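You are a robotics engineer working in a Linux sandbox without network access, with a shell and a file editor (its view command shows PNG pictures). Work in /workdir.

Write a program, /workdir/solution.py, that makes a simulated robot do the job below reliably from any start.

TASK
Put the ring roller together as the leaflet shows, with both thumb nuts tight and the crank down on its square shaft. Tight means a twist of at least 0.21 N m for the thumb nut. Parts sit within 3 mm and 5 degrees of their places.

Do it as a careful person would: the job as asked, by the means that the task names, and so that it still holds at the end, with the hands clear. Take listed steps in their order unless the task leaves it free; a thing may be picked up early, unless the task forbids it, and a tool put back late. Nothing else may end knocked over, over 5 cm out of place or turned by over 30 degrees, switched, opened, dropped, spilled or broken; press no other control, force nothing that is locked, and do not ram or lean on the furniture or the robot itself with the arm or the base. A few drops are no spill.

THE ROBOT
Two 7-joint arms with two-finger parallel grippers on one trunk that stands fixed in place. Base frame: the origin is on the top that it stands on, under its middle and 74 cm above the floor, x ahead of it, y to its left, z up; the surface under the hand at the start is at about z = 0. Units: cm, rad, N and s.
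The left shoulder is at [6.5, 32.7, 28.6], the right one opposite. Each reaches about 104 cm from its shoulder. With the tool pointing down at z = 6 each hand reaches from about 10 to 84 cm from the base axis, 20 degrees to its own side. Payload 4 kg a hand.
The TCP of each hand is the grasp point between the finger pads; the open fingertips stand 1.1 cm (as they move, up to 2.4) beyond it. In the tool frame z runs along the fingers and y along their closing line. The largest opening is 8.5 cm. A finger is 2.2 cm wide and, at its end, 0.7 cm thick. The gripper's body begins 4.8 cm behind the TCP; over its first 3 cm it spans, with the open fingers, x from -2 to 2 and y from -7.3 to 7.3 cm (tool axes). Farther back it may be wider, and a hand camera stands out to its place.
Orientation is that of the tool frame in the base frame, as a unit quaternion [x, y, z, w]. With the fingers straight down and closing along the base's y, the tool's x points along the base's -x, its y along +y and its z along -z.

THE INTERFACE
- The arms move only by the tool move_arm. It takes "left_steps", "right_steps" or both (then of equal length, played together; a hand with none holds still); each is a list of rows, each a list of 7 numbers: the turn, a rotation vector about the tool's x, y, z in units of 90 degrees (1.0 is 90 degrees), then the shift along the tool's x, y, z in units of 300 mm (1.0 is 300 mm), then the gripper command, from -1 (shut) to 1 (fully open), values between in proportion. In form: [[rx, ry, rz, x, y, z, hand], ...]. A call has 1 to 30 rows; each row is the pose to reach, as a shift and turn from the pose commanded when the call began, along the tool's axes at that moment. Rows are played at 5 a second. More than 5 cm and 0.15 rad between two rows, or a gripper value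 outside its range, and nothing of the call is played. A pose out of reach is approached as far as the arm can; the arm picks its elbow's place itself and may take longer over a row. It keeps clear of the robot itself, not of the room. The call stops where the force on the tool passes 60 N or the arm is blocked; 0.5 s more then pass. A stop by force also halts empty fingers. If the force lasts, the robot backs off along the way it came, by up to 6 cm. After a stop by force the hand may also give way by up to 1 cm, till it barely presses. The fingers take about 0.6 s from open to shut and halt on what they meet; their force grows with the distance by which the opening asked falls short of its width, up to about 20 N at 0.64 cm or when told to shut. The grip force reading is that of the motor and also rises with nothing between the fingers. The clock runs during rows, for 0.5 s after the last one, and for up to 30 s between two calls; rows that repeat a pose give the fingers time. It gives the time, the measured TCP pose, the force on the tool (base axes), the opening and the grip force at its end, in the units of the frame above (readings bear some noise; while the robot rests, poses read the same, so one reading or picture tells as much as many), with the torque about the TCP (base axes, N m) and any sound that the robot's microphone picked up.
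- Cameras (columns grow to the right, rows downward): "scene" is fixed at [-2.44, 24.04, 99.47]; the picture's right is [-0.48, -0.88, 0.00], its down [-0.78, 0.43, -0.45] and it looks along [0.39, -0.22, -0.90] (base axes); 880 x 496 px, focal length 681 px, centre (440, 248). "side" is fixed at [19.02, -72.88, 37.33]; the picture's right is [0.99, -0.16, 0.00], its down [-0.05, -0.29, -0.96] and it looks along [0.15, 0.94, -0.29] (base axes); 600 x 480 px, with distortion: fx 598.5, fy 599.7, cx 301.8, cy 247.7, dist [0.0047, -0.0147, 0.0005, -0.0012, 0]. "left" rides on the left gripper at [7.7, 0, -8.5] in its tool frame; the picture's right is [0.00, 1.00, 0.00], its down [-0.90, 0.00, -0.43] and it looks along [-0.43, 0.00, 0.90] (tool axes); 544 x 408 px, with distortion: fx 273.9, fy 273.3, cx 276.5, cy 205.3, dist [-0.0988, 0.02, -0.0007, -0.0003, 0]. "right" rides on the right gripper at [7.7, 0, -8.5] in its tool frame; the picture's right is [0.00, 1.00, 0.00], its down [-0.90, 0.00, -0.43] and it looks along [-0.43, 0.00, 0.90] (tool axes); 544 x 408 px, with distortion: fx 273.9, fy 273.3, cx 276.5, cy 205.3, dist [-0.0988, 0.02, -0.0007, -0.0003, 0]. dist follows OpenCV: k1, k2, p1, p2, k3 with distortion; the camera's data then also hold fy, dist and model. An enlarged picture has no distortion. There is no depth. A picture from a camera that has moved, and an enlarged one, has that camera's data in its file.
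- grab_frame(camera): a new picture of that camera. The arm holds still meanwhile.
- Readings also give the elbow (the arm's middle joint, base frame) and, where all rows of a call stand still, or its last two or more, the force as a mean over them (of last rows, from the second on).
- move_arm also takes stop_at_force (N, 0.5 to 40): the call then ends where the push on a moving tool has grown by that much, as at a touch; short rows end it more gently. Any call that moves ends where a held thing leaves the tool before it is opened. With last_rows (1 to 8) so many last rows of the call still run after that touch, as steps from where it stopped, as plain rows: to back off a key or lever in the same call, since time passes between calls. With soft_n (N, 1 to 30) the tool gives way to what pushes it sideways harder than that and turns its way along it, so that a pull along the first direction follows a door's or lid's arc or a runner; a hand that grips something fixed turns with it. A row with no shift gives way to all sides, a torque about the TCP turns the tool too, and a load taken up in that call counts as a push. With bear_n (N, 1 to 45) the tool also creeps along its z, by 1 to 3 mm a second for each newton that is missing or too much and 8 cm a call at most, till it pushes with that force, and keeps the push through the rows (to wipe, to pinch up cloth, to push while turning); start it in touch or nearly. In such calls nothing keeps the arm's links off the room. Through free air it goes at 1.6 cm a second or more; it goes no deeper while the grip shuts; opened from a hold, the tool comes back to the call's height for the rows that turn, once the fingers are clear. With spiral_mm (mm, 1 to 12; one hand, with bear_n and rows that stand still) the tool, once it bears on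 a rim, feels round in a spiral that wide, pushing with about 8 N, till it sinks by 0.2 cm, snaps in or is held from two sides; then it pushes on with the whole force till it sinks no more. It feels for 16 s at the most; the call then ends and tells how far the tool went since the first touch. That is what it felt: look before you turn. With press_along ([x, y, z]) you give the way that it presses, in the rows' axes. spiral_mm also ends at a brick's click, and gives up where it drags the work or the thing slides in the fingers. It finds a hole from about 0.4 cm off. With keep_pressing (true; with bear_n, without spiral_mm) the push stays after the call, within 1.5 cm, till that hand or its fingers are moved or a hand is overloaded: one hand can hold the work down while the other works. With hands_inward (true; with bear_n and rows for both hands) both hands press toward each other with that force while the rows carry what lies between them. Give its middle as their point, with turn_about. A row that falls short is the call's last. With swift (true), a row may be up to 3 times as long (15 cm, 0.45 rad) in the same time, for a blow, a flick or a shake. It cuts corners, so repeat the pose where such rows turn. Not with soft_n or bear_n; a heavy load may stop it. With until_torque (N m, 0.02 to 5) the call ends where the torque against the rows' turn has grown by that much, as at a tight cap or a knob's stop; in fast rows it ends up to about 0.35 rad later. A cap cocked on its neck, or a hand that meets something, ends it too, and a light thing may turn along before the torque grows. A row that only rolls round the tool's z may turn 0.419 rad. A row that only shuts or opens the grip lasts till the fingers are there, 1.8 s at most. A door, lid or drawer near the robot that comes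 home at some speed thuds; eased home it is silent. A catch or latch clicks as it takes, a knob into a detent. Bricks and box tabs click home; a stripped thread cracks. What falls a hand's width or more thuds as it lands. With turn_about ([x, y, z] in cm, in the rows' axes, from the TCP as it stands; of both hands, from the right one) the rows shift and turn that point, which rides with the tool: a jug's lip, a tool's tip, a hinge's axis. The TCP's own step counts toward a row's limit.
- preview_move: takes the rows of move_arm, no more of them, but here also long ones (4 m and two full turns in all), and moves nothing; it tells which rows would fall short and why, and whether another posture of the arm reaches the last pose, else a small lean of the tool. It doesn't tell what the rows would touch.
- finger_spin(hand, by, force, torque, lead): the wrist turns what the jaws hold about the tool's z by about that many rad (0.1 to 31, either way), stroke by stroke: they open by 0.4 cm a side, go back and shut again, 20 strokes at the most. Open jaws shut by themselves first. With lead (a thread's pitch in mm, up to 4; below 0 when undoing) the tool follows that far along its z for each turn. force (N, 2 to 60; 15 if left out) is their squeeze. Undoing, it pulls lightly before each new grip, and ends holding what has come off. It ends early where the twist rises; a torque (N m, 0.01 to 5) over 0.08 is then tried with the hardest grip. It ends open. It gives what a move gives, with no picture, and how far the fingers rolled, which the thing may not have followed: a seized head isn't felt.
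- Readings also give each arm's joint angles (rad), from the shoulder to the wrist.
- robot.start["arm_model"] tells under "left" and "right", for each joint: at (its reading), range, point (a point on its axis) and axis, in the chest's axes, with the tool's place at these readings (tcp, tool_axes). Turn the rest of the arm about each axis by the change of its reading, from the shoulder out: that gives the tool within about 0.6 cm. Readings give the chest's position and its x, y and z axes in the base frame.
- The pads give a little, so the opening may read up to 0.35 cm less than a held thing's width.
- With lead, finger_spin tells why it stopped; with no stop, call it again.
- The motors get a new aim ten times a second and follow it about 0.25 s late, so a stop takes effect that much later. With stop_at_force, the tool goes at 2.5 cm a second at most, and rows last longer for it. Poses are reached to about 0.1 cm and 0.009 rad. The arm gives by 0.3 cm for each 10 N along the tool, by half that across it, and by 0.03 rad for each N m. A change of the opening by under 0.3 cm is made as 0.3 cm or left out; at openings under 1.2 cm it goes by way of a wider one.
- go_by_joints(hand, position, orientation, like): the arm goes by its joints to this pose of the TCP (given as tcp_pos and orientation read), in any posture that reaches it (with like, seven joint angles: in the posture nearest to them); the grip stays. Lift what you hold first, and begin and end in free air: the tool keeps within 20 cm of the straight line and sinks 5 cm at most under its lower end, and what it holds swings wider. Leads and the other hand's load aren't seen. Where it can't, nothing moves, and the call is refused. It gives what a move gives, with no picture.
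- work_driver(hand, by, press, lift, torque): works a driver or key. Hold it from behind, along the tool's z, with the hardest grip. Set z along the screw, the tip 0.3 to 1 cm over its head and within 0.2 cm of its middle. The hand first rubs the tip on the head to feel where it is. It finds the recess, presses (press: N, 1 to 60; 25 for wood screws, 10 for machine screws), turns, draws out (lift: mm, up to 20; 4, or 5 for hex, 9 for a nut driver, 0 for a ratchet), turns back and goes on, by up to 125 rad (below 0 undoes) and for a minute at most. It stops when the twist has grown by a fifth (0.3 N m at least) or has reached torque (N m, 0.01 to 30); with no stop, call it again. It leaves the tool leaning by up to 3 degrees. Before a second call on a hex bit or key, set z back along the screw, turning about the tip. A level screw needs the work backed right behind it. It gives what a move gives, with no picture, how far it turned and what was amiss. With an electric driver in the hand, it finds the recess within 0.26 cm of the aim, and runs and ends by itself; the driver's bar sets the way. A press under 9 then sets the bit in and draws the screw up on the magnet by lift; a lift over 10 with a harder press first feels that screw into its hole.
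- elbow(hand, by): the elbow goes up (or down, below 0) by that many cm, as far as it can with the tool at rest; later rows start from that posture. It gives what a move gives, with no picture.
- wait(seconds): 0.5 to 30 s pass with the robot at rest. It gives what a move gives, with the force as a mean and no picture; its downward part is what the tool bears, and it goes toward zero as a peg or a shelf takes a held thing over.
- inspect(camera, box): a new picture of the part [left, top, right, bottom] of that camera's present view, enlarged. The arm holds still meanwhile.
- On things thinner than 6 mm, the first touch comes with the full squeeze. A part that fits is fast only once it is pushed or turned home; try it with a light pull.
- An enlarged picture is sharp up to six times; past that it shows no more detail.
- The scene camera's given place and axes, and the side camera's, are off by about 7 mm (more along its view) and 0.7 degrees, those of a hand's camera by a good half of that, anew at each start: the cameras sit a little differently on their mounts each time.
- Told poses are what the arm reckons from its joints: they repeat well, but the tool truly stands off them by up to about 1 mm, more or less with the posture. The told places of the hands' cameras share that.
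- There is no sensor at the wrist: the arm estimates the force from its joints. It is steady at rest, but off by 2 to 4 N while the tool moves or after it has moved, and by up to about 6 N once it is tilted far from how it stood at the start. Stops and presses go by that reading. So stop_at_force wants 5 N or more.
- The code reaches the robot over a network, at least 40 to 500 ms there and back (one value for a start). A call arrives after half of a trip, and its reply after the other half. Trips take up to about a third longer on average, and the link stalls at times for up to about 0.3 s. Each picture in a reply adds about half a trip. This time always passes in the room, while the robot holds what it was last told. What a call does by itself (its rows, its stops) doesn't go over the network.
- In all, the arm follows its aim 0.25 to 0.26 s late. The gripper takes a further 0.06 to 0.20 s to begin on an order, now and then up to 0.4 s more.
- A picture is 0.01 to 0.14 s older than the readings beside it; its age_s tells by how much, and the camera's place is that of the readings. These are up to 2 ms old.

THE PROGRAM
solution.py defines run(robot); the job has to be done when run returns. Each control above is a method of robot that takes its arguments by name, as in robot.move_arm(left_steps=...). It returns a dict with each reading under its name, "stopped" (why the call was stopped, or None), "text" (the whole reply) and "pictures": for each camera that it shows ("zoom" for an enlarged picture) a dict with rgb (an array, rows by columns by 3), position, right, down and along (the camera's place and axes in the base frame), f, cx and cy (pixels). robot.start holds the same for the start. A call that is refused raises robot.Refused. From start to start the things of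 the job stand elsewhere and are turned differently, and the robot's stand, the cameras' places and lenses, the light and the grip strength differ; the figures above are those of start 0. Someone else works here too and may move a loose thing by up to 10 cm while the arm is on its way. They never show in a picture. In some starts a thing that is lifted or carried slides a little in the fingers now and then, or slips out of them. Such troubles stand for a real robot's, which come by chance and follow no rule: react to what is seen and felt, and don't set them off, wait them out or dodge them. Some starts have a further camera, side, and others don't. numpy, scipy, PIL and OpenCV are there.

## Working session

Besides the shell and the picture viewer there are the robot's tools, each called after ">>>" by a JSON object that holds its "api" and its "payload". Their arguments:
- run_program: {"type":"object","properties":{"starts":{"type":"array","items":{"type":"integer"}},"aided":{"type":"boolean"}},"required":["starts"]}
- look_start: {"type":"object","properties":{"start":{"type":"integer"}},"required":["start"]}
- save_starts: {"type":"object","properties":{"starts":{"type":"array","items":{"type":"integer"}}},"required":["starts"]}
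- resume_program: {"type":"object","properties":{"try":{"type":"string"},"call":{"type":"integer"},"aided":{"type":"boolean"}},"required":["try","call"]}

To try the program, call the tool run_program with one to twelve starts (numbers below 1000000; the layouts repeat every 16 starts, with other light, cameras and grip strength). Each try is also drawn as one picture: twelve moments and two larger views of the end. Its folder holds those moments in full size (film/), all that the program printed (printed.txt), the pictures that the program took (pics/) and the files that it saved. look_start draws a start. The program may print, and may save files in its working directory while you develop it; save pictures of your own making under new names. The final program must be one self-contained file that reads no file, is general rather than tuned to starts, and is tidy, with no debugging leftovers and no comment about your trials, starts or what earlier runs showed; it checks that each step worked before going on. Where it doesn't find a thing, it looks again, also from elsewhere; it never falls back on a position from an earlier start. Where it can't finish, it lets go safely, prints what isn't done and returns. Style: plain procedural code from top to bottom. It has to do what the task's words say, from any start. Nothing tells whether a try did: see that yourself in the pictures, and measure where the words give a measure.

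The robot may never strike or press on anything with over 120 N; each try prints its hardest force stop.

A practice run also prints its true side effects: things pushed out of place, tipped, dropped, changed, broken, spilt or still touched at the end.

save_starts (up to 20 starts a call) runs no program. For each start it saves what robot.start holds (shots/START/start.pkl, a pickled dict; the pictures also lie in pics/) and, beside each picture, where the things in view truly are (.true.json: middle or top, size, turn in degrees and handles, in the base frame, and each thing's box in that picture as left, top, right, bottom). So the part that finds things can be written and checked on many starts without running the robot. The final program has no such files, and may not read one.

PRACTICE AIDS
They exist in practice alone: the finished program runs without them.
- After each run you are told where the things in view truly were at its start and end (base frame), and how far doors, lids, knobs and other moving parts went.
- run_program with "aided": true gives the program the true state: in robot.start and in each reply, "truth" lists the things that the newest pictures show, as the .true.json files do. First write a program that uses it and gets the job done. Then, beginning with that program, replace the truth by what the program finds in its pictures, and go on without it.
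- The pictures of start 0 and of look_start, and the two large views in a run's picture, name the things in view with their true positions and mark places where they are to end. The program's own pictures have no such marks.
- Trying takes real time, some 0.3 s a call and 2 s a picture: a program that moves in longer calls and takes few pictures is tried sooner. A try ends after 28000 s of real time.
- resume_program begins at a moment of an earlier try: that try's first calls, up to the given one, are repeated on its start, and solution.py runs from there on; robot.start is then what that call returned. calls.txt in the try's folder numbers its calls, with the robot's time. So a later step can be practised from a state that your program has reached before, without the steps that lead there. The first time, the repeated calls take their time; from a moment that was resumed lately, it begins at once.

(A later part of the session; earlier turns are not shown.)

```bash
cd /workdir && cat src/50_find.py
```

```text
# ---------------------------------------------------------------- finding things

FOUND = 0.5
SMALL_PAINTS = ("red", "yellow", "wood", "bronze", "steel")


def window(view, low, size, shrink):
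    """The camera that shows this part of the view, shrunk."""
    return dict(place=view["place"], f=view["f"] * shrink, centre=(view["centre"] - low) * shrink,
                size=tuple(np.maximum(np.round(size * shrink), 1).astype(int).tolist()))


def guesses(view, kind, stances, box, unknown, level):
    """The likeliest place of such a thing at a patch of its paint, with a score, for each way it may lie."""
    shape = kind["shape"]
    middle = on_level(view, box[:2] + box[2:] / 2, level + 1.5)
    scale = view["f"] / depth(view, middle)
    reach = int(1.25 * shape["radius"] * scale + 0.7 * scale)
    shrink = min(1, 22 / reach + 1.2 / scale)
    low = box[:2] - reach
    area = window(view, low, box[2:] + 2 * reach, shrink)
    warp = np.c_[np.eye(2) * shrink, (0.5 - low) * shrink - 0.5]
    doubt = cv2.warpAffine(unknown.astype(np.float32), warp, area["size"], borderValue=1)
    paints = {piece["paint"] for piece in shape["solids"]}
    seen = {paint: cv2.warpAffine(view["paints"][paint], warp, area["size"]) * (1 - doubt) for paint in paints}
    found = []
    for stance, period in stances:
        for degrees in np.arange(0, period, 10 if shape["radius"] > 5 else 20):
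            place = pose((*middle[:2], level)) @ turn("z", degrees) @ stance
            centre = carried(place, shape["middle"])
            labels = painted(window(view, project(view, centre) - reach, np.full(2, 2 * reach), shrink), shape, place)
            beside = ((grown(labels, max(0.6 * scale * shrink, 1)) > 0) & (labels == 0)).astype(np.float32)
            score = -0.8 * cv2.matchTemplate(seen[kind["paint"]], beside, cv2.TM_CCORR) / (beside.sum() + 1)
            for paint in sorted(paints):
                inside = (labels == PAINTS.index(paint) + 1).astype(np.float32)
                score += (cv2.matchTemplate(seen[paint] + 0.4 * doubt, inside, cv2.TM_CCORR)
                          / (np.count_nonzero(labels % len(PAINTS)) + 1))
            _, best, _, corner = cv2.minMaxLoc(score)
            there = on_level(view, low + reach + np.array(corner) / shrink, centre[2])
            found.append((best, pose(there - centre) @ place))
    return found


def grounded(view, name, place, reach):
    """The place, moved along the line of sight onto the table if the thing is no more than this far above it."""
    gap = carried(place, SHAPES[name]["corners"])[:, 2].min()
    sight = carried(place, SHAPES[name]["middle"]) - view["place"][:3, 3]
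    return pose(sight * gap / max(-sight[2], 1)) @ place if gap < reach else place


def levelled(name, place):
    """The place, turned about the thing's middle into one of the ways that it can lie, if it is near to one."""
    up, middle = place[2, :3], SHAPES[name]["middle"]
    nearest = max((stance[2, :3] for stance, _ in KINDS[name]["stances"]), key=lambda its_up: its_up @ up)
    return place @ about(middle, twist(np.r_[np.cross(nearest, up) * (nearest @ up > 0.94), 0, 0, 0]))


def settle(view, name, place, others):
    """A sighting of such a thing near this place: lying as guessed or, if that fits better, any other way."""
    if name == "plate":
        return measure(view, name, place, (0.015, 0.015, 0.3, 2, 2, 1), others)
    reach, lead = (3, 0.02) if name == "crank" else (0.8, 0.07)
    level = measure(view, name, grounded(view, name, levelled(name, place), reach), ON_LEVEL, others)
    if name == "nut" or name == "drive" and tilt(level["place"]) > 70:
        end_for_end = level["place"] @ about((0, 0, 0.95 if name == "nut" else 3.3), turn("x", 180))
        level = best_of([level, measure(view, name, grounded(view, name, end_for_end, reach), ON_LEVEL, others)])
    if name != "crank" and (name not in PARTS or not 0.2 < level["quality"] < 0.7):
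        return level
    starts, tried = [place], []
    if name == "crank":
        starts += [level["place"], levelled(name, place)]
        starts += [place @ about(SHAPES[name]["middle"], turn("y", degrees)) for degrees in (-15, 15)]
    for start in starts:
        askew = grounded(view, name, measure(view, name, start, ANY_WAY, others)["place"], 0)
        tried.append(sighting(view, name, askew, others))
        if tried[-1]["quality"] > 0.8:
            break
    return best_of(tried) if best_of(tried)["quality"] > level["quality"] + lead else level


def patches(view, paint, others):
    """Boxes (left, top, width, height) round the patches of this paint on the bench that no thing explains."""
    shape = min((kind["shape"] for kind in KINDS.values() if kind["paint"] == paint), key=lambda shape: shape["radius"])
    free = grown(unknown_pixels(view, others, shape), view["f"] / 200) == 0
    found = []
    for least in (0.95, 0.5):
        mask = np.uint8(free & (view["paints"][paint] > least))
        mask = cv2.morphologyEx(mask, cv2.MORPH_OPEN, np.ones((3, 3), np.uint8))
        for stats in cv2.connectedComponentsWithStats(mask)[2][1:]:
            centre = stats[:2] + stats[2:4] / 2
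            point = on_level(view, centre, 1.5)
            area = stats[4] * (depth(view, point) / view["f"]) ** 2
            likely = min(0.2 * shape["radius"] ** 2, 4) < area < 7 * shape["radius"] ** 2
            new = all(norm(box[:2] + box[2:] / 2 - centre) > 0.25 * box[2:].max() for _, box in found)
            if new and likely and -10 < point[0] < 70 and abs(point[1]) < 80:
                found.append((area * least, stats[:4]))
    return [box for _, box in sorted(found, key=lambda patch: -patch[0])]


def explain(view, paint, box, others):
    """The best sighting of a thing of this paint at a patch: lying as usual, on top of the assembly, or tipped over."""
    kinds = [kind for kind in KINDS.values() if kind["paint"] == paint]
    unknown = unknown_pixels(view, others, kinds[0]["shape"])
    point = on_level(view, box[:2] + box[2:] / 2, 3)
    off_plate = min(((np.abs(carried(inv(other["place"]), point)[:2]) - (7, 11)).max()
                     for other in others if other["kind"] == "plate"), default=np.inf)
    ground = PLATE_TOP if off_plate < 0 else 0
    best = dict(quality=0, share=0)
    for usual, level in [(True, ground)] + [(True, 6.0)] * int(off_plate < 4) + [(False, ground)]:
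        found = []
        for kind in kinds:
            split = 4 if kind["name"] == "crank" else 1
            stances = kind["stances"][:split] if usual else kind["stances"][split:]
            found += [(score, kind["name"], place)
                      for score, place in guesses(view, kind, stances, box, unknown, level)]
        tried = []
        for score, name, place in sorted(found, key=lambda guess: -guess[0]):
            least = max(0.1 if usual else 0.3, max(guess[0] for guess in found) - 0.3)
            if score < least or len(tried) == 4 or best["quality"] > 0.8:
                break
            if all(name != other or norm(untwist(inv(earlier) @ place)[:3]) > 0.6 for other, earlier in tried):
                tried.append((name, place))
                best = best_of([best, settle(view, name, place, others)])
        if best["quality"] > 0.66:
            break
    return best


def accounts_for(other, seen):
    """Whether what was seen is only this known thing over again, or a picture on the leaflet."""
    if other["kind"] == "leaflet":
        return touches(other["shape"], carried(inv(other["place"]), [middle_of(seen)]), 1)
    alike = KINDS[other["kind"]]["paint"] == KINDS[seen["kind"]]["paint"]
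    return alike and norm(middle_of(other) - middle_of(seen)) < 1.4


def search(view, paints, known):
    """Sightings of things at the patches of these paints that no known thing explains."""
    found = []
    for paint in paints:
        tried = []
        while len(tried) < 6:
            boxes = [box for box in patches(view, paint, known + found)
                     if all(np.abs(box - earlier).max() > 4 for earlier in tried)]
            if not boxes:
                break
            tried.append(boxes[0])
            seen = explain(view, paint, boxes[0], known + found)
            clear = seen["share"] > 0.4 and seen["quality"] > FOUND + 0.25 * (1 - seen["share"])
            if clear and not any(accounts_for(other, seen) for other in known + found):
                found.append(seen)
    return found


def find_leaflet(views):
    """The leaflet, by its three rows of three green pictures on pale paper, or None."""
    green = [(y + dy, up + du) for y, up in product((-13.3, 0, 13.3), (3.3, 11.6, 21.7))
             for dy, du in ((-3, 0), (3, 0.3), (-1.5, -1), (1, -0.7))]
    paper = list(product((-20, -6.7, 6.7, 20), (3, 8, 12, 17, 22))) + list(product((-13.3, 0, 13.3), (0.4, 18, 26)))
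    points = np.array([(up * np.sin(LEAFLET_LEAN), y, up * np.cos(LEAFLET_LEAN) + 0.3) for y, up in green + paper])
    maps = []
    for view in views:
        lean = cv2.GaussianBlur(view["paints"]["green"], (0, 0), view["f"] / 150)
        pale = view["paints"]["steel"] * (1 - view["paints"]["dark"])
        maps.append([(image * (view["covered"] == 0)).astype(np.float32) for image in (lean - 0.2, 0.5 * pale - lean)])
    best, spans = np.array([25.0, 0, 0]), np.array([60.0, 70, 180])
    for steps in ((2.5, 2.5, 10), (0.7, 0.7, 2.5), (0.25, 0.25, 0.8)):
        xs, ys, angles = (np.arange(-span, span + step / 2, step) + at for at, span, step in zip(best, spans, steps))
        shifts = np.array(list(product(xs, ys, [0])))
        scores = np.zeros((len(angles), len(shifts)))
        for (row, degrees), (view, images) in product(enumerate(angles), zip(views, maps)):
            pixels = project(view, shifts[:, None] + carried(turn("z", degrees), points))
            scores[row] += pick_pixels(images[0], pixels[:, :len(green)]).sum(1)
            scores[row] += pick_pixels(images[1], pixels[:, len(green):]).sum(1)
        row, column = np.unravel_index(scores.argmax(), scores.shape)
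        best, spans = np.r_[shifts[column, :2], angles[row]], 1.5 * np.array(steps)
    return dict(kind="leaflet", shape=SHAPES["leaflet"], place=pose((*best[:2], 0)) @ turn("z", best[2]), seated=True,
                quality=scores.max())
```

```bash
cd /workdir && cat src/70_survey.py
```

```text
# ---------------------------------------------------------------- looking round

SEARCH_POINTS = [np.array([x, y, 0.0]) for x, y in ((20, -45), (18, 0), (20, 45), (42, 35), (42, -35),
                                                    (10, -16), (10, 16), (45, 0), (40, 62), (40, -62))]


def without(things, *left_out):
    return [thing for thing in things if not any(thing is other for other in left_out)]


def loose(world, name):
    return [thing for thing in world["things"] if thing["kind"] == name and not thing["seated"]]


def seated(world, name):
    return next(thing for thing in world["things"] if thing["kind"] == name and thing["seated"])


def notice(world, view, target=None):
    """Brings what is known up to date with a view: measures things anew, forgets those gone, adds new ones."""
    for thing in [thing for thing in world["things"] if thing["kind"] in KINDS and not thing["seated"]]:
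        others = without(world["things"], thing)
        before = sighting(view, thing["kind"], thing["place"], others)
        if before["share"] < 0.5:
            continue
        near = in_line(view, thing["shape"], thing["place"], others)
        there = paint_match(view, thing["shape"], thing["place"], near) > 0.35
        sharper = before["scale"] * before["share"] > 1.2 * thing["scale"] * thing["share"]
        if thing is not target and there and not sharper:
            continue
        seen = settle(view, thing["kind"], thing["place"], others)
        if seen["quality"] > (0.58 if thing is target else FOUND):
            thing.update(seen)
        elif before["share"] > 0.7 or thing is target:
            world["things"] = others
    world["things"] += search(view, SMALL_PAINTS, world["things"])


def scan(world, camera, paints):
    """Looks at all this camera sees, and then closely at each patch of these paints that nothing explains."""
    whole = look(world, camera)
    world["things"] = [thing for thing in world["things"] if thing["seated"] or thing["kind"] not in PARTS
                       or sighting(whole, thing["kind"], thing["place"], without(world["things"], thing))["share"] < 0.7
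                       or paint_match(whole, thing["shape"], thing["place"], without(world["things"], thing)) > 0.15]
    looked = []
    for paint in paints:
        for _ in range(7):
            if not any(missing(world, name) for name, kind in KINDS.items() if kind["paint"] == paint):
                break
            points = [on_level(whole, box[:2] + box[2:] / 2, 1.5) for box in patches(whole, paint, world["things"])]
            points = [point for point in points if all(norm(point - earlier) > 4 for earlier in looked)]
            if not points:
                break
            looked.append(min(points, key=lambda point: norm(point - world["plate"][:3, 3])))
            notice(world, look(world, camera, looked[-1], 11))


def missing(world, name):
    """Whether fewer things of this kind are known for sure than there should be."""
    sure = [thing["seated"] or thing["quality"] > 0.56 for thing in world["things"] if thing["kind"] == name]
    return sum(sure) < KINDS[name]["count"]


def viewpoints(world, hand, target, distance):
    """Costs and tool places, free of all things, from which the hand's camera looks down on the target."""
    places = []
    for degrees, lean in product(range(0, 360, 15), (0, 20, -20)):
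        tool = turn("z", degrees) @ DOWN @ turn("y", lean)
        camera = tool @ world["mount"][hand]
        places.append(pose(target - carried(camera, (0, -0.15 * distance, distance))) @ tool)
    heights, = height_map(world["things"], [3.0], feet(world))
    costs = strain(world, hand, places) + np.array([tilt(place @ DOWN) / 15 for place in places])
    return [(cost, place) for cost, place in zip(costs, places)
            if cost < np.inf and sunk(heights, place, hand_points(OPEN)) < -3]


def effort(world, hand, places):
    """A cost for getting this hand to these places from where the arms are."""
    change = np.abs(joints(world, hand, places) - joints(world, hand, tool_place(world, hand)))
    return 0.2 * change.max(1) + 0.1 * change[:, 0] + 0.5 * world["parked"][hand]


def look_from_above(world, target, distance):
    """Takes the handier camera over the target; returns its hand, or None."""
    options = [(cost + effort(world, hand, place)[0], hand, place)
               for hand in HANDS for cost, place in viewpoints(world, hand, target, distance)]
    if not options:
        return None
    _, hand, place = min(options, key=lambda option: option[0])
    set_grip(world, hand, OPEN)
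    travel(world, hand, place)
    return hand


def survey(world, names):
    """Looks for the things of these kinds, from the mast and then with the hands, until all are known."""
    for point in [None] + SEARCH_POINTS:
        wanted = {KINDS[name]["paint"] for name in names if missing(world, name)}
        if not wanted:
            return
        if point is None:
            park_both(world)
            scan(world, "scene", SMALL_PAINTS)
        else:
            hand = look_from_above(world, point, 42)
            if hand:
                scan(world, hand, [paint for paint in SMALL_PAINTS if paint in wanted])


def find_bench(world):
    """Finds the leaflet and, roughly, the base plate."""
    views = [look(world, "scene")]
    for point in SEARCH_POINTS:
        world["things"] = [find_leaflet(views)]
        plates = search(views[-1], ["green"], world["things"])
        if plates:
            plate = best_of(plates)
            world["things"].append(dict(plate, seated=True))
            world["plate"] = pose((*plate["place"][:2, 3], 0)) @ turn("z", heading(plate["place"]))
            return True
        hand = look_from_above(world, point, 48)
        views += [look(world, hand)] if hand else []
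    return False


def plate_in(world, view, spread):
    others = without(world["things"], seated(world, "plate"))
    return measure(view, "plate", world["plate"], spread, others, (FROM_AFAR, BY_EDGES))


def calibrate(world):
    """Measures the plate from two sides with each hand, and so its place and how each camera really sits."""
    shots = []
    for hand in sorted(HANDS, key=lambda hand: -norm(world["shoulder"][hand] - world["plate"][:3, 3])):
        options = viewpoints(world, hand, world["plate"][:3, 3], 33)
        pairs = [(cost + other_cost + effort(world, hand, first)[0] + 2 * first[:3, 0] @ second[:3, 0], first, second)
                 for (cost, first), (other_cost, second) in product(options, options)]
        for place in min(pairs, key=lambda pair: pair[0])[1:] if pairs else ():
            travel(world, hand, place)
            view = look(world, hand, world["plate"][:3, 3], 13.5)
            plate = plate_in(world, view, (0.02, 0.02, 0.1, 2, 2, 0.6))
            if plate["quality"] > FOUND:
                shots.append((hand, view["told"], inv(view["place"]) @ plate["place"]))

    def unpack(values):
        return pose((*values[:2], 0)) @ turn("z", values[2]), dict(zip(HANDS, (twist(values[3:9]), twist(values[9:]))))

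    def misfit(values):
        plate, errors = unpack(values)
        gaps = [untwist(inv(plate) @ told @ errors[hand] @ seen) / np.repeat([0.002, 0.04], 3)
                for hand, told, seen in shots]
        return np.concatenate(gaps + [values[3:] / np.tile(np.repeat([0.008, 0.4], 3), 2)])

    if len(shots) < 2:
        return False
    start = np.r_[world["plate"][:2, 3], heading(world["plate"]), np.zeros(12)]
    world["plate"], errors = unpack(least_squares(misfit, start).x)
    world["mount_error"].update(errors)
    park_both(world)
    view = look(world, "scene", world["plate"][:3, 3], 15)
    plate = plate_in(world, view, (0.008, 0.008, 0.02, 2, 2, 1.5))
    shift = world["plate"] @ inv(plate["place"]) if plate["quality"] > FOUND else pose()
    world["mount_error"]["scene"] = inv(view["told"]) @ shift @ view["told"]
    leaflet, plate = world["things"]
    leaflet["place"], plate["place"] = shift @ leaflet["place"], world["plate"]
    return True


def wake(robot):
    """What is known at the start."""
    start = robot.start
    world = dict(robot=robot, reading=start, things=[], held=None, balked=[], parked=dict.fromkeys(HANDS, False),
                 grip=dict.fromkeys(HANDS, 1.0), lens={}, mount={}, mount_error={}, table_colour={})
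    chest = pose(start["chest position"], np.transpose(start["chest axes"]))
    world["shoulder"] = {hand: carried(chest, (*start["arm_model"][hand]["point"][0][:2], 0)) for hand in HANDS}
    for camera, picture in start["pictures"].items():
        carrier = tool_place(world, camera) if camera in HANDS else pose()
        world["lens"][camera], world["mount_error"][camera] = lens_of(picture), pose()
        world["mount"][camera] = inv(carrier) @ camera_place(picture)
    return world


def clear_view(world):
    """Lifts both hands above all things and swings them out to the sides."""
    for hand in HANDS:
        lift(world, hand)
        park(world, hand)
```

```bash
cd /workdir && cat src/90_steps.py
```

```text
# ---------------------------------------------------------------- handling parts

AS_TAKEN = (0.01, 0.015, 0.015, 0.15, 0.08, 0.12)
PIVOTED = (0.02, 0.2, 0.04, 0.8, 0.1, 0.8)
WRENCHED = (0.15, 0.2, 0.15, 1.0, 0.15, 1.0)


def known(world, thing):
    return any(thing is other for other in world["things"])


def reach_for(world, thing, plan):
    """Takes the open hand to where it hovers over its grasp on a part; False if it doesn't get there."""
    hand, tool = plan["hand"], thing["place"] @ plan["grasp"]
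    set_grip(world, hand, plan["opening"])
    if travel(world, hand, tool @ HOVER):
        return True
    world["balked"].append((hand, tool))
    return False


def close_on(world, thing, plan):
    """Goes in on a part from where the hand hovers and grips it; False, with the hand drawn back, if it isn't there."""
    hand, tool = plan["hand"], thing["place"] @ plan["grasp"]
    set_grip(world, hand, plan["opening"])
    if move(world, hand, [tool @ HOVER, tool], stop_at_force=12):
        grip(world, hand, 0)
        if abs(opening(world, hand) - plan["width"] + 0.1) < 0.4:
            world["things"], world["held"] = without(world["things"], thing), dict(thing, **plan)
            return True
        grip(world, hand, plan["opening"])
    else:
        world["balked"].append((hand, tool))
    move(world, hand, [tool_place(world, hand) @ HOVER], 3)
    return False


def pick(world, thing, planner):
    """Takes hold of a part as the planner says, after a close look at it; one that isn't there is forgotten."""
    plan = planner(thing)
    for _ in range(4):
        if not plan:
            return False
        hand, hover = plan["hand"], thing["place"] @ plan["grasp"] @ HOVER
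        if not reach_for(world, thing, plan):
            plan = planner(thing)
            continue
        notice(world, look(world, hand, middle_of(thing), thing["shape"]["radius"] + 3), thing)
        if not known(world, thing):
            notice(world, look(world, hand))
            return False
        plan = planner(thing)
        if plan and plan["hand"] == hand:
            change = untwist(inv(hover) @ thing["place"] @ plan["grasp"] @ HOVER)
            if norm(change[:3]) < 0.3 and norm(change[3:]) < 2.5:
                taken = close_on(world, thing, plan)
                world["things"] = without(world["things"], thing)
                return taken
    return False


def still_held(world):
    """Whether the fingers, given time to shut, still have the part between them."""
    held = world["held"]
    grip(world, held["hand"], 0)
    if opening(world, held["hand"]) < 0.5 * held["width"]:
        let_go(world)
    return world["held"] is not None


def held_place(world):
    return tool_place(world, world["held"]["hand"]) @ inv(world["held"]["grasp"])


def measure_held(world):
    """Measures anew how the part sits in the fingers; False if it can't be made out."""
    held = world["held"]
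    hand, name, shape = held["hand"], held["kind"], held["shape"]
    tool = tool_place(world, hand)
    view = look(world, hand, carried(held_place(world), shape["middle"]), shape["radius"] + 0.8)

    def tried(degrees, spread, stages):
        place = tool @ about((0, 0, 1.5), turn("y", degrees)) @ inv(held["grasp"])
        place = fit(view, shape, place, spread, stages, world["things"], tool[:3, :3])
        return sighting(view, name, place, world["things"])

    seen = tried(0, AS_TAKEN, FINE)
    for spread, degrees in product((PIVOTED, WRENCHED), (0, -20, 20, -45, 45)):
        slid = best_of([tried(degrees, spread, way + FINE[1:]) for way in (BY_PAINT, BY_EDGES)])
        seen = slid if slid["quality"] > seen["quality"] + 0.04 else seen
        if seen["quality"] > 0.68:
            break
    if seen["quality"] > FOUND:
        held["grasp"] = inv(seen["place"]) @ tool
    held["place"] = held_place(world)
    return seen["quality"] > FOUND


def carry(world, place):
    """Takes the held part over the things to a place in free air; False if it doesn't get there."""
    held = world["held"]
    if travel(world, held["hand"], place @ held["grasp"]):
        return True
    if still_held(world):
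        world["balked"].append((held["hand"], place @ held["grasp"]))
    return False


def let_go(world):
    """Opens the fingers a little and draws the hand back from the part."""
    held, world["held"] = world["held"], None
    grip(world, held["hand"], opening(world, held["hand"]) + LETTING_GO + 0.1)
    move(world, held["hand"], [tool_place(world, held["hand"]) @ HOVER], 3)


def set_down(world):
    """Puts the held part on a free piece of the table."""
    for _ in range(3):
        held = world["held"]
        if not held:
            return
        held["place"] = held_place(world)
        grasp = dict(tool=held["grasp"], width=held["width"], cost=0)
        plan = best_plan(world, held, [grasp], free_goals(world, held), [held["hand"]])
        if plan and carry(world, raised(plan["goal"], 3)):
            measure_held(world)
            move(world, held["hand"], [raised(plan["goal"], 2) @ held["grasp"]], stop_at_force=8)
            break
    if world["held"]:
        height = carried(held_place(world), held["shape"]["corners"])[:, 2].min()
        move(world, held["hand"], [raised(tool_place(world, held["hand"]), -height)], stop_at_force=8)
        thing = dict(held, place=held_place(world))
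        let_go(world)
        world["things"].append(thing)
        notice(world, look(world, held["hand"], middle_of(thing), thing["shape"]["radius"] + 4), thing)


def set_aside(world, thing):
    """Moves a part to where it is out of the way and easy to take; False if no hand can."""
    def planner(thing):
        return best_plan(world, thing, grasps_for(thing), free_goals(world, thing))

    if not planner(thing):
        return False
    if pick(world, thing, planner):
        set_down(world)
    return True


# ---------------------------------------------------------------- putting it together

STEPS = (*(("bush", pose((*at, PLATE_TOP))) for at in POSTS),
         *(("roller", pose((*at, 2.3))) for at in POSTS),
         ("drive", pose((*SHAFT, 0.5))),
         ("bridge", pose((-3, 0, 5.5))),
         *(("nut", pose((*at, 6.5))) for at in POSTS),
         ("crank", pose((*SHAFT, 6.55)) @ turn("z", -90)))
ENTRY = dict(bush=5.45, roller=5.15, drive=1.5, bridge=3.9, nut=0.95, crank=2.9)
CRANK_SAG = about((0, 0, 0.5), turn("y", 3.5))
THREAD_LEAD = 0.15
STROKE = 3.8
TORQUES = (0.42, 0.38, 0.34, 0.3, 0.27, 0.25)


def seat_goals(world, name, seat):
    """The places at which a part would be on its seat, with a cost for those that leave the crank to be turned."""
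    place = world["plate"] @ seat
    if name == "bridge":
        return [(0, place)]
    if name == "crank":
        square = (heading(inv(place) @ seated(world, "drive")["place"]) + 45) % 90 - 45
        return [(3 * (yaw != 0), place @ turn("z", square + yaw)) for yaw in (0, 90, 180, 270)]
    return [(1.5 * (name == "drive" and yaw % 90 != 0), place @ turn("z", yaw)) for yaw in ALL_ROUND]


def read_square(world, crank):
    """Finds out how the drive roller's square stands: from the crank if that is on it, else by a look."""
    drive = seated(world, "drive")
    seen, top = crank, carried(drive["place"], (0, 0, 8))
    if offset(drive["place"], crank["place"])[0] > 1:
        hand = look_from_above(world, top, 22) or "scene"
        seen = measure(look(world, hand, top, 3), "drive", drive["place"], (0.005, 0.005, 0.5, 0.3, 0.3, 0.1),
                       without(world["things"], drive), [FINE])
    if seen["quality"] > FOUND:
        drive["place"] = drive["place"] @ turn("z", heading(inv(drive["place"]) @ seen["place"]))


def plate_shift(world, hand, part):
    """How far the plate seems off its place to this hand's camera, which is how far the arm is off here."""
    view = look(world, hand)
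    others = without(world["things"], seated(world, "plate"), part) + [part]
    place = fit(view, SHAPES["plate"], world["plate"], (0.0003, 0.0003, 0.001, 0.1, 0.1, 0.01), FINE, others)
    return place @ inv(world["plate"]) if sighting(view, "plate", place, others)["quality"] > FOUND else pose()


def offset(goal, place):
    """How far a part is beside its goal, how far above it, and by how many degrees it leans."""
    error = inv(goal) @ place
    return norm(error[:2, 3]), error[2, 3], tilt(error)


def lower_onto_seat(world):
    """Lines the held part up over its seat and lowers it till it is down, or a nut till it is on its stud."""
    held = world["held"]
    hand, name = held["hand"], held["kind"]
    entry, rest = ENTRY[name], ENTRY[name] * (name == "nut")
    for _ in range(3):
        if not carry(world, raised(held["goal"], entry + 2)) or not measure_held(world):
            return False
        goal = held["seat"] = plate_shift(world, hand, held) @ held["goal"]
        tool = goal @ held["grasp"]
        if room_at(room_maps(world, world["things"]), raised(tool, rest + 0.1), held["width"], LETTING_GO)[1] is None:
            return False
        move(world, hand, [raised(tool, entry + 0.4)], stop_at_force=10)
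        move(world, hand, [raised(tool, rest - 0.1)], stop_at_force=10)
        for feeling in (False, True):
            if feeling:
                now = tool_place(world, hand)
                move(world, hand, [now], bear_n=15, spiral_mm=3, press_along=(-now[2, :3]).tolist())
            if not still_held(world):
                return False
            measure_held(world)
            beside, above, lean = offset(goal, held["place"])
            if beside < 0.3 and above < rest + 0.22 and lean < 4:
                return True
            if beside > 0.4 or lean > 6 or name in ("nut", "crank"):
                break
        move(world, hand, [raised(tool_place(world, hand), max(entry + 1.5 - above, 1))], 2)
    return False


def stroke(world, hand, angle, advance=0.0):
    """Rolls the tool about its own axis by this many rad while it advances that far along it."""
    shares = np.linspace(0, 1, int(abs(angle) / 0.41) + 2)[1:]
    rows = [[0, 0, share * angle / (np.pi / 2), 0, 0, share * advance / 30, world["grip"][hand]] for share in shares]
    world["reading"] = world["robot"].move_arm(**{hand + "_steps": rows})


def wind_wrist(world, hand, roll):
    stroke(world, hand, roll - joints(world, hand, tool_place(world, hand))[0, 5])


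def run_down(world):
    """Turns the nut that was just set on its stud most of the way down, in long strokes; False if it is gone."""
    nut = world["held"]
    hand, wide = nut["hand"], nut["width"] + LETTING_GO
    grip(world, hand, wide)
    upright = turn("z", heading(tool_place(world, hand) @ DOWN)) @ DOWN
    move(world, hand, [pose(carried(nut["seat"], (0, 0, ENTRY["nut"] + 2.45))) @ upright])
    for _ in range(9):
        wind_wrist(world, hand, -STROKE / 2)
        grip(world, hand, 0)
        if abs(opening(world, hand) - nut["width"]) > 0.4:
            return False
        stroke(world, hand, STROKE, STROKE * THREAD_LEAD / (2 * np.pi))
        grip(world, hand, wide)
    wind_wrist(world, hand, -0.5)
    return True


def tighten(world):
    """Turns the nut between the fingers till it is tight, asking for less twist each time that they only slip."""
    hand = world["held"]["hand"]
    for torque in TORQUES:
        world["reading"] = world["robot"].finger_spin(hand=hand, by=13, lead=10 * THREAD_LEAD, torque=torque)
        if "rose to the torque" in (world["reading"]["stopped"] or ""):
            return True
    return False


def confirm(world, part):
    """Looks, if need be from two places, whether a part that was let go is at its goal; notes it as seated or loose."""
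    hand, name, shape, others = part["hand"], part["kind"], part["shape"], world["things"]
    sag = CRANK_SAG if name == "crank" else pose()
    part["place"], world["things"] = part["goal"], others + [part]
    for again in (False, True):
        if again:
            hand = look_from_above(world, middle_of(part), 28) or hand
        goal = plate_shift(world, hand, part) @ part["goal"]
        view = look(world, hand, middle_of(part), shape["radius"] + 1)
        seen = measure(view, name, goal @ sag, (0.02, 0.02, 0.3, 0.1, 0.1, 0.6), others, (FINE, BY_EDGES, BY_PAINT))
        beside, above, lean = offset(goal, seen["place"] @ inv(sag))
        if seen["quality"] > FOUND and beside < 0.3 and above < 0.28 and lean < 4:
            part.update(seen, place=part["goal"] @ turn("z", heading(inv(goal) @ seen["place"])), seated=True)
            return True
    world["things"] = others + [seen] * int(seen["quality"] > 0.6)
    notice(world, view)
    return False


def fit_part(world, name, seat):
    """Finds a part of this kind, frees it, and puts it on the seat; False if that can't be done."""
    def planner(thing):
        grasps = [grasp for grasp in grasps_for(thing) if name != "nut" or grasp["tool"][2, 2] < -0.999]
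        lying_crank = name == "crank" and tilt(thing["place"]) > 45
        return None if lying_crank else best_plan(world, thing, grasps, seat_goals(world, name, seat))

    goal = world["plate"] @ seat
    for _ in range(12):
        survey(world, PARTS)
        if not loose(world, name):
            return False
        thing = max(loose(world, name), key=lambda thing: thing["quality"] + covers(thing, thing["shape"], goal))
        if name == "crank":
            read_square(world, thing)
        others = sorted((other for kind in PARTS for other in without(loose(world, kind), thing)),
                        key=lambda other: norm(middle_of(other) - middle_of(thing)))
        in_the_way = [other for other in others if covers(other, thing["shape"], goal)
                      or middle_of(other)[2] > middle_of(thing)[2] and covers(other, thing["shape"], thing["place"])]
        near = [other for other in others if norm(middle_of(other) - middle_of(thing)) < other["shape"]["radius"] + 10]
        if in_the_way or not planner(thing):
            if not any(set_aside(world, other) for other in in_the_way or [thing] + near):
                return False
        elif pick(world, thing, planner):
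            part = world["held"]
            threaded = name == "nut" and offset(goal, part["place"])[0] < 0.3
            tight = name != "nut"
            if threaded or lower_onto_seat(world):
                tight = tight or (threaded or run_down(world)) and tighten(world)
                let_go(world)
            elif world["held"]:
                set_down(world)
                continue
            if confirm(world, part):
                world["undone"] += [] if tight else ["tighten a nut"]
                return True
    return False


def turn_crank(world):
    """Swings the seated crank round to where the leaflet shows it; False if that can't be done."""
    def angle_left():
        return heading(inv(seated(world, "crank")["place"]) @ world["plate"] @ STEPS[-1][1])

    for attempt in range(6):
        crank, angle = seated(world, "crank"), np.clip(angle_left(), -90, 90)
        arc = [crank["place"] @ turn("z", degrees) for degrees in np.linspace(0, angle, 13)]
        grasps = [grasp for grasp in grasps_for(crank) if grasp["tool"][2, 2] < -0.8]
        plan = best_plan(world, crank, grasps, [(0, arc[-1])])
        if not plan or abs(angle) < 1.5 + 0.5 * attempt:
            break
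        if reach_for(world, crank, plan) and close_on(world, crank, plan):
            part = world["held"]
            move(world, plan["hand"], [place @ plan["grasp"] for place in arc], stop_at_force=15)
            part["goal"] = crank["place"] @ turn("z", heading(inv(crank["place"]) @ held_place(world)))
            let_go(world)
            if not confirm(world, part) and not fit_part(world, *STEPS[-1]):
                world["undone"].insert(0, "fit a crank")
                return False
    return abs(angle_left()) < 5


def assemble(world):
    """Does the job step by step, and strikes each step off the list of what is undone."""
    clear_view(world)
    if not (find_bench(world) and calibrate(world)):
        return
    world["undone"].pop(0)
    survey(world, KINDS)
    for name, seat in STEPS:
        if not fit_part(world, name, seat):
            return
        world["undone"].pop(0)
    if turn_crank(world):
        world["undone"].pop(0)


def run(robot):
    world = wake(robot)
    world["undone"] = ["find the base plate"] + ["fit a " + name for name, _ in STEPS] + ["turn the crank as shown"]
    for stage in (assemble, set_down, park_both):
        try:
            stage(world)
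        except robot.Refused as refusal:
            print("The robot refused a call:", refusal)
    print("Not done: " + ", ".join(world["undone"]) if world["undone"] else "The ring roller is put together.")
```

```bash
cd /workdir && cat src/60_motion.py src/80_plan.py
```

```text
# ---------------------------------------------------------------- moving the arms

DOWN = turn("y", 180)
HIGH = 32.5
MAP_CORNER, MAP_CELL, MAP_SIZE = np.array([-40.0, -110.0]), 0.2, (700, 1100)


def joints(world, hand, places):
    """The joint angles that reach these tool places with the elbow up, the third joint at zero left out."""
    places = np.reshape(places, (-1, 4, 4))
    wrist = places[:, :3, 3] - WRIST * places[:, :3, 2] - world["shoulder"][hand]
    span = norm(wrist, axis=1)
    swing = np.arctan2(wrist[:, 1], wrist[:, 0])
    elbow = np.arccos(np.clip((span ** 2 - UPPER_ARM ** 2 - FOREARM ** 2) / (2 * UPPER_ARM * FOREARM), -1, 1))
    lean = np.arccos(wrist[:, 2] / span) - np.arctan2(FOREARM * np.sin(elbow), UPPER_ARM + FOREARM * np.cos(elbow))
    rest = Rotation.from_euler("ZY", np.c_[swing, lean + elbow]).inv().as_matrix() @ places[:, :3, :3] * (-1, -1, 1)
    side = np.where(rest[:, 0, 2] >= 0, 1, -1)
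    twisted = np.arctan2(side * rest[:, 1, 2], side * rest[:, 0, 2])
    bend = side * np.arccos(np.clip(rest[:, 2, 2], -1, 1))
    roll = np.arctan2(side * rest[:, 2, 1], -side * rest[:, 2, 0])
    return np.c_[swing, lean, elbow, twisted, bend, roll]


def tool_axes(angles):
    forearm = Rotation.from_euler("ZY", np.c_[angles[:, 0], angles[:, 1] + angles[:, 2]])
    return (forearm * Rotation.from_euler("ZYZ", angles[:, 3:] + (0, 0, np.pi))).as_matrix()


def plain_posture(world, hand, place):
    """What the seven joints read when the arm is at this place with its elbow up; the two arms are mirror images."""
    side = np.sign(world["shoulder"][hand][1])
    return np.insert(joints(world, hand, place)[0], 2, 0) * (-side, 1, 0, 1, side, 1, side)


def wound_up(world, hand):
    """By how many rad the arm has strayed from its plain posture."""
    return np.abs(world["reading"][hand + "_joint angles"] - plain_posture(world, hand, tool_place(world, hand))).max()


def strain(world, hand, places):
    """A cost that grows as the arm nears a straight wrist or its joints' limits, and is infinite at those."""
    angles = joints(world, hand, places)
    swing, _, elbow, twisted, bend, roll = np.abs(angles).T
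    nearness = np.c_[ramp(swing, 1.6, 2.4), ramp(elbow, 2.2, 2.48), ramp(-elbow, -0.8, -0.3), ramp(bend, 1.6, 1.98),
                     ramp(roll, 1.7, 2.8)]
    costs = 2 * (nearness ** 2).sum(1) + 0.4 * twisted + 3 * ramp(-angles[:, 4], -0.5, 0)
    return np.where(nearness.max(1) < 1, costs, np.inf)


def feet(world):
    """Where the two arms and the mast stand on the table."""
    return [shoulder[:2] for shoulder in world["shoulder"].values()] + [np.zeros(2)]


def height_map(things, margins, columns=()):
    """Maps of how high the things, the wall and the robot's columns stand, each widened by one of the margins."""
    pieces = [carried(thing["place"], piece["corners"]) for thing in things for piece in thing["shape"]["solids"]]
    pieces += [ring(COLUMN, 45, *at) for at in columns]
    for thing in things:
        if thing["kind"] == "leaflet":
            square = pose(carried(thing["place"], (25, 0, 0))) @ turn("z", 90 * round(heading(thing["place"]) / 90))
            pieces.append(carried(square, list(product((0, 40), (-150, 150), [50]))))
    heights = np.zeros(MAP_SIZE[::-1], np.float32)
    for corners in sorted(pieces, key=lambda corners: corners[:, 2].max()):
        fill_hull(heights, (corners[:, :2] - MAP_CORNER) / MAP_CELL, corners[:, 2].max())
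    return [grown(heights, margin / MAP_CELL) for margin in margins]


def sunk(heights, place, points):
    """How far the deepest of these points lies under the height map when carried to this place."""
    points = carried(place, points)
    return (pick_pixels(heights, (points[:, :2] - MAP_CORNER) / MAP_CELL) - points[:, 2]).max()


def rows_between(start, path, step):
    """The path as evenly spaced places that are near enough together to be rows."""
    places = [start] + list(path)
    legs = [untwist(inv(a) @ b) for a, b in zip(places, places[1:])]
    times = np.cumsum([0] + [max(norm(leg[:3]) / 0.135, norm(leg[3:]) / step, 1e-6) for leg in legs])
    rows = []
    for time in np.linspace(0, times[-1], int(np.ceil(times[-1])) + 1)[1:]:
        k = min(np.searchsorted(times, time, "right"), len(legs)) - 1
        rows.append(places[k] @ twist(legs[k] * (time - times[k]) / (times[k + 1] - times[k])))
    return rows


def steps(world, hand, places):
    """These tool places as rows for move_arm."""
    back, units = inv(tool_place(world, hand)), np.repeat([np.pi / 2, 30], 3)
    return [[*(untwist(back @ place) / units).tolist(), world["grip"][hand]] for place in places]


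def set_grip(world, hand, width):
    world["grip"][hand] = float(np.clip(2 * width / OPEN - 1, -1, 1))


def move(world, hand, path, step=4.5, **options):
    """Takes the tool along the path; False if it was stopped, fell short or lost what it held."""
    rows = rows_between(tool_place(world, hand), path, step)
    while rows:
        now, rows = rows[:22], rows[22:]
        world["reading"] = world["robot"].move_arm(**{hand + "_steps": steps(world, hand, now)}, **options)
        error = untwist(inv(now[-1]) @ tool_place(world, hand))
        if world["reading"]["stopped"] or norm(error[:3]) > 0.06 or norm(error[3:]) > 0.8:
            return False
    return True


def grip(world, hand, width):
    set_grip(world, hand, width)
    move(world, hand, [tool_place(world, hand)])


def eased(needs, slope):
    """The least values along a path that meet the needs and change no faster than the slope."""
    apart = np.abs(np.subtract.outer(np.arange(len(needs)), np.arange(len(needs))))
    return np.maximum((needs - slope * np.maximum(apart - 2, 0)).max(1), 0)


def route(world, hand, start, goal, points):
    """A path of tool places that winds the wrist the short way and takes these tool points clear of everything."""
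    angles = joints(world, hand, [start, goal])
    wrists = np.array([carried(place, (0, 0, -WRIST)) for place in (start, goal)]) - world["shoulder"][hand]
    length = max(norm(wrists[1] - wrists[0]), norm((goal - start)[:3, 3]), 12 * np.abs(angles[1] - angles[0]).max())
    count = int(length / 1.5) + 2
    line = np.linspace(*wrists, count)
    line[:, :2] *= np.maximum(min(32, *norm(wrists[:, :2], axis=1)) / norm(line[:, :2], axis=1, keepdims=True), 1)
    path = [pose(wrist + world["shoulder"][hand], axes) @ pose((0, 0, WRIST))
            for wrist, axes in zip(line, tool_axes(np.linspace(*angles, count)))]
    for foot in feet(world):
        away = unit(np.array([carried(place, (0, 0, -8))[:2] for place in path]) - foot)
        gaps = [(carried(place, points)[:, :2] - foot) @ np.c_[way, way[::-1] * (1, -1)]
                for place, way in zip(path, away)]
        needs = np.array([(COLUMN + 3 - gap[np.abs(gap[:, 1]) < COLUMN + 1, 0]).max(initial=0) for gap in gaps])
        needs = np.minimum(needs, 1.5 * np.minimum(np.arange(count), np.arange(count)[::-1]))
        path = [pose((*(way * push), 0)) @ place for place, way, push in zip(path, away, eased(needs, 1))]
    path = [start] + path + [goal]
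    heights, = height_map(world["things"], [1.0])
    heights = np.maximum(heights, 1.5 if world["held"] else 7.5)
    needs = np.array([min(sunk(heights, place, points) + 2.5, 35) for place in path])
    return [raised(place, lift) for place, lift in zip(path, eased(needs, 1.5))] + [goal]


def tool_points(world, hand):
    """Points on the hand and on what it holds, in the tool frame."""
    held = world["held"]
    if held and held["hand"] == hand:
        return np.vstack([hand_points(held["width"]), carried(inv(held["grasp"]), held["shape"]["marks"][:, :3])])
    return np.vstack([hand_points(OPEN), box_points(finger_boxes(3.0), 1.0) + (0, 0, 1)])


def fly(world, hand, goal):
    return move(world, hand, route(world, hand, tool_place(world, hand), goal, tool_points(world, hand)))


def lift(world, hand):
    """Takes the tool straight up till it is above all things."""
    tool = tool_place(world, hand)
    return tool[2, 3] > HIGH - 2 or move(world, hand, [raised(tool, HIGH - tool[2, 3])])


def park(world, hand):
    """Takes the arm out to its side and, if it has wound itself up, by its joints back into the plain posture."""
    if world["parked"][hand]:
        return
    side = np.sign(world["shoulder"][hand][1])
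    place = pose((*world["shoulder"][hand][:2] + (14, 31 * side), HIGH)) @ turn("z", 180 + 65 * side) @ DOWN
    world["parked"][hand] = fly(world, hand, place)
    if wound_up(world, hand) > 1.3 and lift(world, hand):
        with suppress(world["robot"].Refused):
            world["reading"] = world["robot"].go_by_joints(
                hand=hand, position=place[:3, 3].tolist(), like=plain_posture(world, hand, place).tolist(),
                orientation=Rotation.from_matrix(place[:3, :3]).as_quat().tolist())
            world["parked"][hand] = not world["reading"]["stopped"]


def park_both(world):
    for hand in HANDS:
        park(world, hand)


def travel(world, hand, goal):
    """Takes the tool over the things to a place in free air, the other arm having made way; False if it can't."""
    park(world, HANDS[hand == "left"])
    if wound_up(world, hand) > 2.2 and not world["held"]:
        park(world, hand)
    world["parked"][hand] = False
    arrived = fly(world, hand, goal)
    if not arrived and wound_up(world, hand) > 1.3 and opening(world, hand) > 0.3:
        park(world, hand)
        world["parked"][hand] = False
        arrived = fly(world, hand, goal)
    return arrived


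# ---------------------------------------------------------------- choosing a grasp

ALL_ROUND = tuple(range(0, 360, 15))
HOVER = pose((0, 0, -7))
LETTING_GO = 0.9
ROOMS = (dict(margin=1.2, slack=2.0, cost=0.0), dict(margin=0.6, slack=1.4, cost=0.7),
         dict(margin=0.2, slack=0.9, cost=2.0))
HOLDS = dict(bush=(2.0, [(2.1, 1.3, 0), (2.1, 0.35, 2)]), roller=(5.0, [(1.5, 1.3, 0), (1.5, 0.8, 0.5)]),
             drive=(5.0, [(3.3, 1.3, 0), (3.3, 0.7, 0.3)]), nut=(3.0, [(0.95, 0.75, 0), (1.1, 0.25, 1)]))
ENDS = dict(bush=(0, 3.5, 0.5), roller=(0, 3.0, 0.5), drive=(1.8, 4.8, -1.3), nut=(0, 1.5, 0.5))


def grips(point, width, reach, yaws, pitches, cost=0.0, roll=0, aside=0.0):
    """Grasps with the pads' middle line on this point of a part, or aside of it, and the tips that far beyond it."""
    return [dict(tool=pose(point) @ turn("x", roll) @ turn("z", yaw) @ DOWN @ turn("y", pitch)
                 @ pose((-aside * np.sign(pitch), 0, reach - fingertip(width))), width=width, cost=cost)
            for yaw, pitch in product(yaws, pitches)]


def upper_side(thing):
    """For a round part that lies on its side, the direction about its axis that points up; else None."""
    up = thing["place"][2, :3]
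    return np.degrees(np.arctan2(up[1], up[0])) if thing["kind"] in ROUND_PARTS and abs(up[2]) < 0.95 else None


def round_grasps(thing):
    """The ways of holding a round part: across it, by its two ends if it lies, and askew so as to turn it over."""
    name, side = thing["kind"], upper_side(thing)
    width, holds = HOLDS[name]
    if side is not None:
        yaws, pitches = (side, side + 180), range(-135, 136, 15)
        low, high, reach = ENDS[name]
        grasps = grips((0, 0, (low + high) / 2), high - low, reach, (0, 180), ALL_ROUND, 4, 90)
        grasps += grips((0, 0, 2.1), width, 0.45, yaws, (-45, 45), 1, aside=0.55) if name == "bush" else []
    elif tilt(thing["place"]) > 90:
        yaws, pitches = ALL_ROUND, (-150, -135, 180)
        grasps = grips((0, 0, 0.8), width, 0.2, yaws, (-135, 135), aside=0.5) if name == "nut" else []
    else:
        yaws, pitches, grasps = ALL_ROUND, (-15, 0, 15, 30, 45), []
    return grasps + [grasp for height, reach, cost in holds
                     for grasp in grips((0, 0, height), width, reach, yaws, pitches, cost)]


def grasps_for(thing):
    """The ways of holding a part: the tool's place in the part's frame, the width held, and a cost."""
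    if thing["kind"] == "bridge":
        return (grips((3, 0, 0.5), 3.2, 0.35, (0, 180), [0]) + grips((4.2, 0, 0.5), 3.2, 0.35, (0, 180), [0], 2)
                + grips((3.6, 0, 0.7), 3.2, 0.15, (0, 180), (-20, 20), 2)
                + [grasp for y in (-4.2, -3.3, 3.3, 4.2)
                   for grasp in grips((0, y, 0.55), 3.0, 0.2, (90, 270), (-15, 0, 15), 2 * abs(y) - 2)])
    if thing["kind"] == "crank":
        return ([grasp for x, reach, yaw in product((3, 4, 5, 6, 7), (1.2, 0.7, 0.4), (0, 180))
                 for grasp in grips((x, 0, 2.8), 1.75, reach, [yaw], range(-30, 31, 15),
                                    abs(x - 4.5) / 2 + 1.2 - reach + yaw / 120)]
                + [grasp for x, reach, roll in product((3, 4.5, 6, 7.3), (0.7, -0.05), (-90, 90))
                   for grasp in grips((x, 0, 2.8), 0.76, reach, (0, 180), (-20, 0, 20),
                                      abs(x - 4.5) / 2 + 2 - 1.5 * reach, roll)]
                + [grasp for reach in (1.2, 0.35)
                   for grasp in grips((10.05, 0, 6), 2.28, reach, (90, 270), (-60, -45, -30, 30, 45, 60), 6.2 - reach)])
    return round_grasps(thing)


def room_maps(world, things):
    return height_map(things, [room["margin"] for room in ROOMS], feet(world))


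def room_at(maps, place, width, widest):
    """A cost for how little room the hand has at this place, and the opening that it has room for."""
    for heights, room in zip(maps, ROOMS):
        opened = min(width + min(room["slack"], widest), OPEN)
        if all(sunk(heights, place, hand_points(each)) < -0.08 for each in (opened, width + 0.5)):
            return room["cost"], opened
    return np.inf, None


def hardship(world, hand, places):
    """A cost for having the tool at and over these places: strain, lean, and likeness to places it failed to reach."""
    costs = np.max([strain(world, hand, each) for each in (places, places @ HOVER, raised(places, 9))], axis=0)
    lean = np.degrees(np.arccos(np.clip(-places[:, 2, 2], -1, 1)))
    costs += lean / 22 + 5 * ramp(lean, 50, 80)
    for failed in (place for which, place in world["balked"] if which == hand):
        costs += 15 * ramp(-norm((places - failed)[:, :3] * (2, 2, 2, 0.1), axis=(1, 2)), -2.5, 0)
    return costs


def best_plan(world, thing, grasps, goals, hands=HANDS):
    """The cheapest hand, grasp and goal for taking a part to one of the goals (cost, place), or None."""
    tools = np.array([grasp["tool"] for grasp in grasps]).reshape(-1, 4, 4)
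    starts, ends = thing["place"] @ tools, np.array([place for _, place in goals]).reshape(1, -1, 4, 4) @ tools[:, None]
    rows, columns = np.nonzero((starts[:, 2, 2, None] < -0.3) & (ends[..., 2, 2] < -0.3))
    if not len(rows):
        return None
    ends, goal_costs, costs = ends[rows, columns], np.array([cost for cost, _ in goals])[columns], []
    for hand in hands:
        taking = hardship(world, hand, starts) + effort(world, hand, starts) + [grasp["cost"] for grasp in grasps]
        carrying = 0.3 * np.abs(joints(world, hand, ends) - joints(world, hand, starts)[rows]).max(1)
        costs.append(taking[rows] + carrying + hardship(world, hand, ends) + goal_costs)
    costs, maps = np.array(costs), room_maps(world, without(world["things"], thing))
    best, least, rooms = None, np.inf, {}
    for side, k in zip(*np.unravel_index(np.argsort(costs, axis=None), costs.shape)):
        if costs[side, k] >= least:
            break
        row, grasp = rows[k], grasps[rows[k]]
        if row not in rooms:
            rooms[row] = (0, OPEN) if thing is world["held"] else room_at(maps, starts[row], grasp["width"], OPEN)
            if rooms[row][1] and touches(thing["shape"], carried(grasp["tool"], hand_points(rooms[row][1])), 0.3):
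                rooms[row] = (0 if thing is world["held"] else np.inf), None
        cost = costs[side, k] + rooms[row][0]
        if cost < least:
            cost += room_at(maps, ends[k], grasp["width"], LETTING_GO)[0]
        if cost < least:
            least = cost
            best = dict(cost=cost, hand=hands[side], grasp=grasp["tool"], width=grasp["width"], opening=rooms[row][1],
                        goal=goals[columns[k]][1])
    return best


def stretch(world, hand, spots):
    """A cost for spots too near this hand's shoulder, or too far from it, for the tool to stand upright there."""
    distance = norm(spots - world["shoulder"][hand][:2], axis=-1)
    return 8 * (ramp(-distance, -31, -24) + ramp(distance, 62, 72))


def stance_costs(world, thing, stance, moves):
    """A cost for leaving a part in this stance after each of these moves: how hard it then is to stand it up."""
    if tilt(stance) < 45:
        return np.zeros(len(moves))
    maps, costs = room_maps(world, without(world["things"], thing)), [np.full(len(moves), 20)]
    for grasp in grasps_for(dict(thing, place=stance)):
        if max(grasp["tool"][2, 2], (stance @ grasp["tool"])[2, 2]) < -0.55:
            tools = np.vstack([moves @ stance, moves @ KINDS[thing["kind"]]["stances"][0][0]]) @ grasp["tool"]
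            rooms = [room_at(maps, tool, grasp["width"], OPEN)[0] for tool in tools]
            for hand in HANDS:
                taking, standing = np.split(hardship(world, hand, tools) + rooms, 2)
                costs.append(taking + standing.min() / 2)
    return 15 + np.min(costs, axis=0)


def free_goals(world, thing):
    """Goals for setting a part down, upright if it can be, on bare table among the other things."""
    name = thing["kind"]
    heights, = height_map(without(world["things"], thing), [thing["shape"]["radius"] + 2.5], feet(world))
    bounds = ConvexHull([middle_of(other)[:2] for other in world["things"] if other["kind"] != "leaflet"]
                        + list(carried(world["plate"], ring(21, 0))[:, :2])).equations
    spots = np.array(list(product(range(14, 54, 2), range(-60, 61, 2))))
    spots = spots[(spots @ bounds[:, :2].T + bounds[:, 2]).max(1) < 2]
    spots = spots[pick_pixels(heights, (spots - MAP_CORNER) / MAP_CELL) == 0]
    space = np.min([norm(spots - foot, axis=1) for foot in feet(world)], axis=0)
    posts = carried(world["plate"], (-3, 0, 0))[:2]
    costs = np.min([stretch(world, hand, spots) + stretch(world, hand, posts) for hand in HANDS], axis=0)
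    costs += 3 * ramp(-space, -20, -10) + 3 * ramp(spots[:, 0], 42, 56)
    costs += norm(spots - middle_of(thing)[:2], axis=1) / 25
    moves = []
    while len(spots) and len(moves) < 48:
        spot = spots[costs.argmin()]
        moves += [(costs.min(), pose((*spot, 0)) @ turn("z", yaw)) for yaw in ALL_ROUND[::2]]
        far = norm(spots - spot, axis=1) > 10
        spots, costs = spots[far], costs[far]
    if not moves:
        return []
    costs, moves = map(np.array, zip(*moves))
    spins = ALL_ROUND[::3] if tilt(thing["place"]) > 162 else [-(upper_side(thing) or 0)]
    stances = [stance for stance, _ in KINDS[name]["stances"]]
    stances = [(0, stance, spins) for stance in stances[:1] + (stances[2:] if name == "crank" else stances[1:2])]
    stances.append((12, resting(name, pose(rotation=thing["place"][:3, :3])), [0]))
    goals = []
    for extra, stance, spins in stances:
        totals = extra + costs + stance_costs(world, thing, stance, moves)
        goals += [goal for spin in spins for goal in zip(totals, moves @ stance @ turn("z", spin))]
    return goals


def covers(thing, shape, place):
    """Whether a thing stands over any of this shape at this place."""
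    heights, = height_map([thing], [0.2])
    return sunk(heights, place, shape["marks"][:, :3]) > 0.3
```

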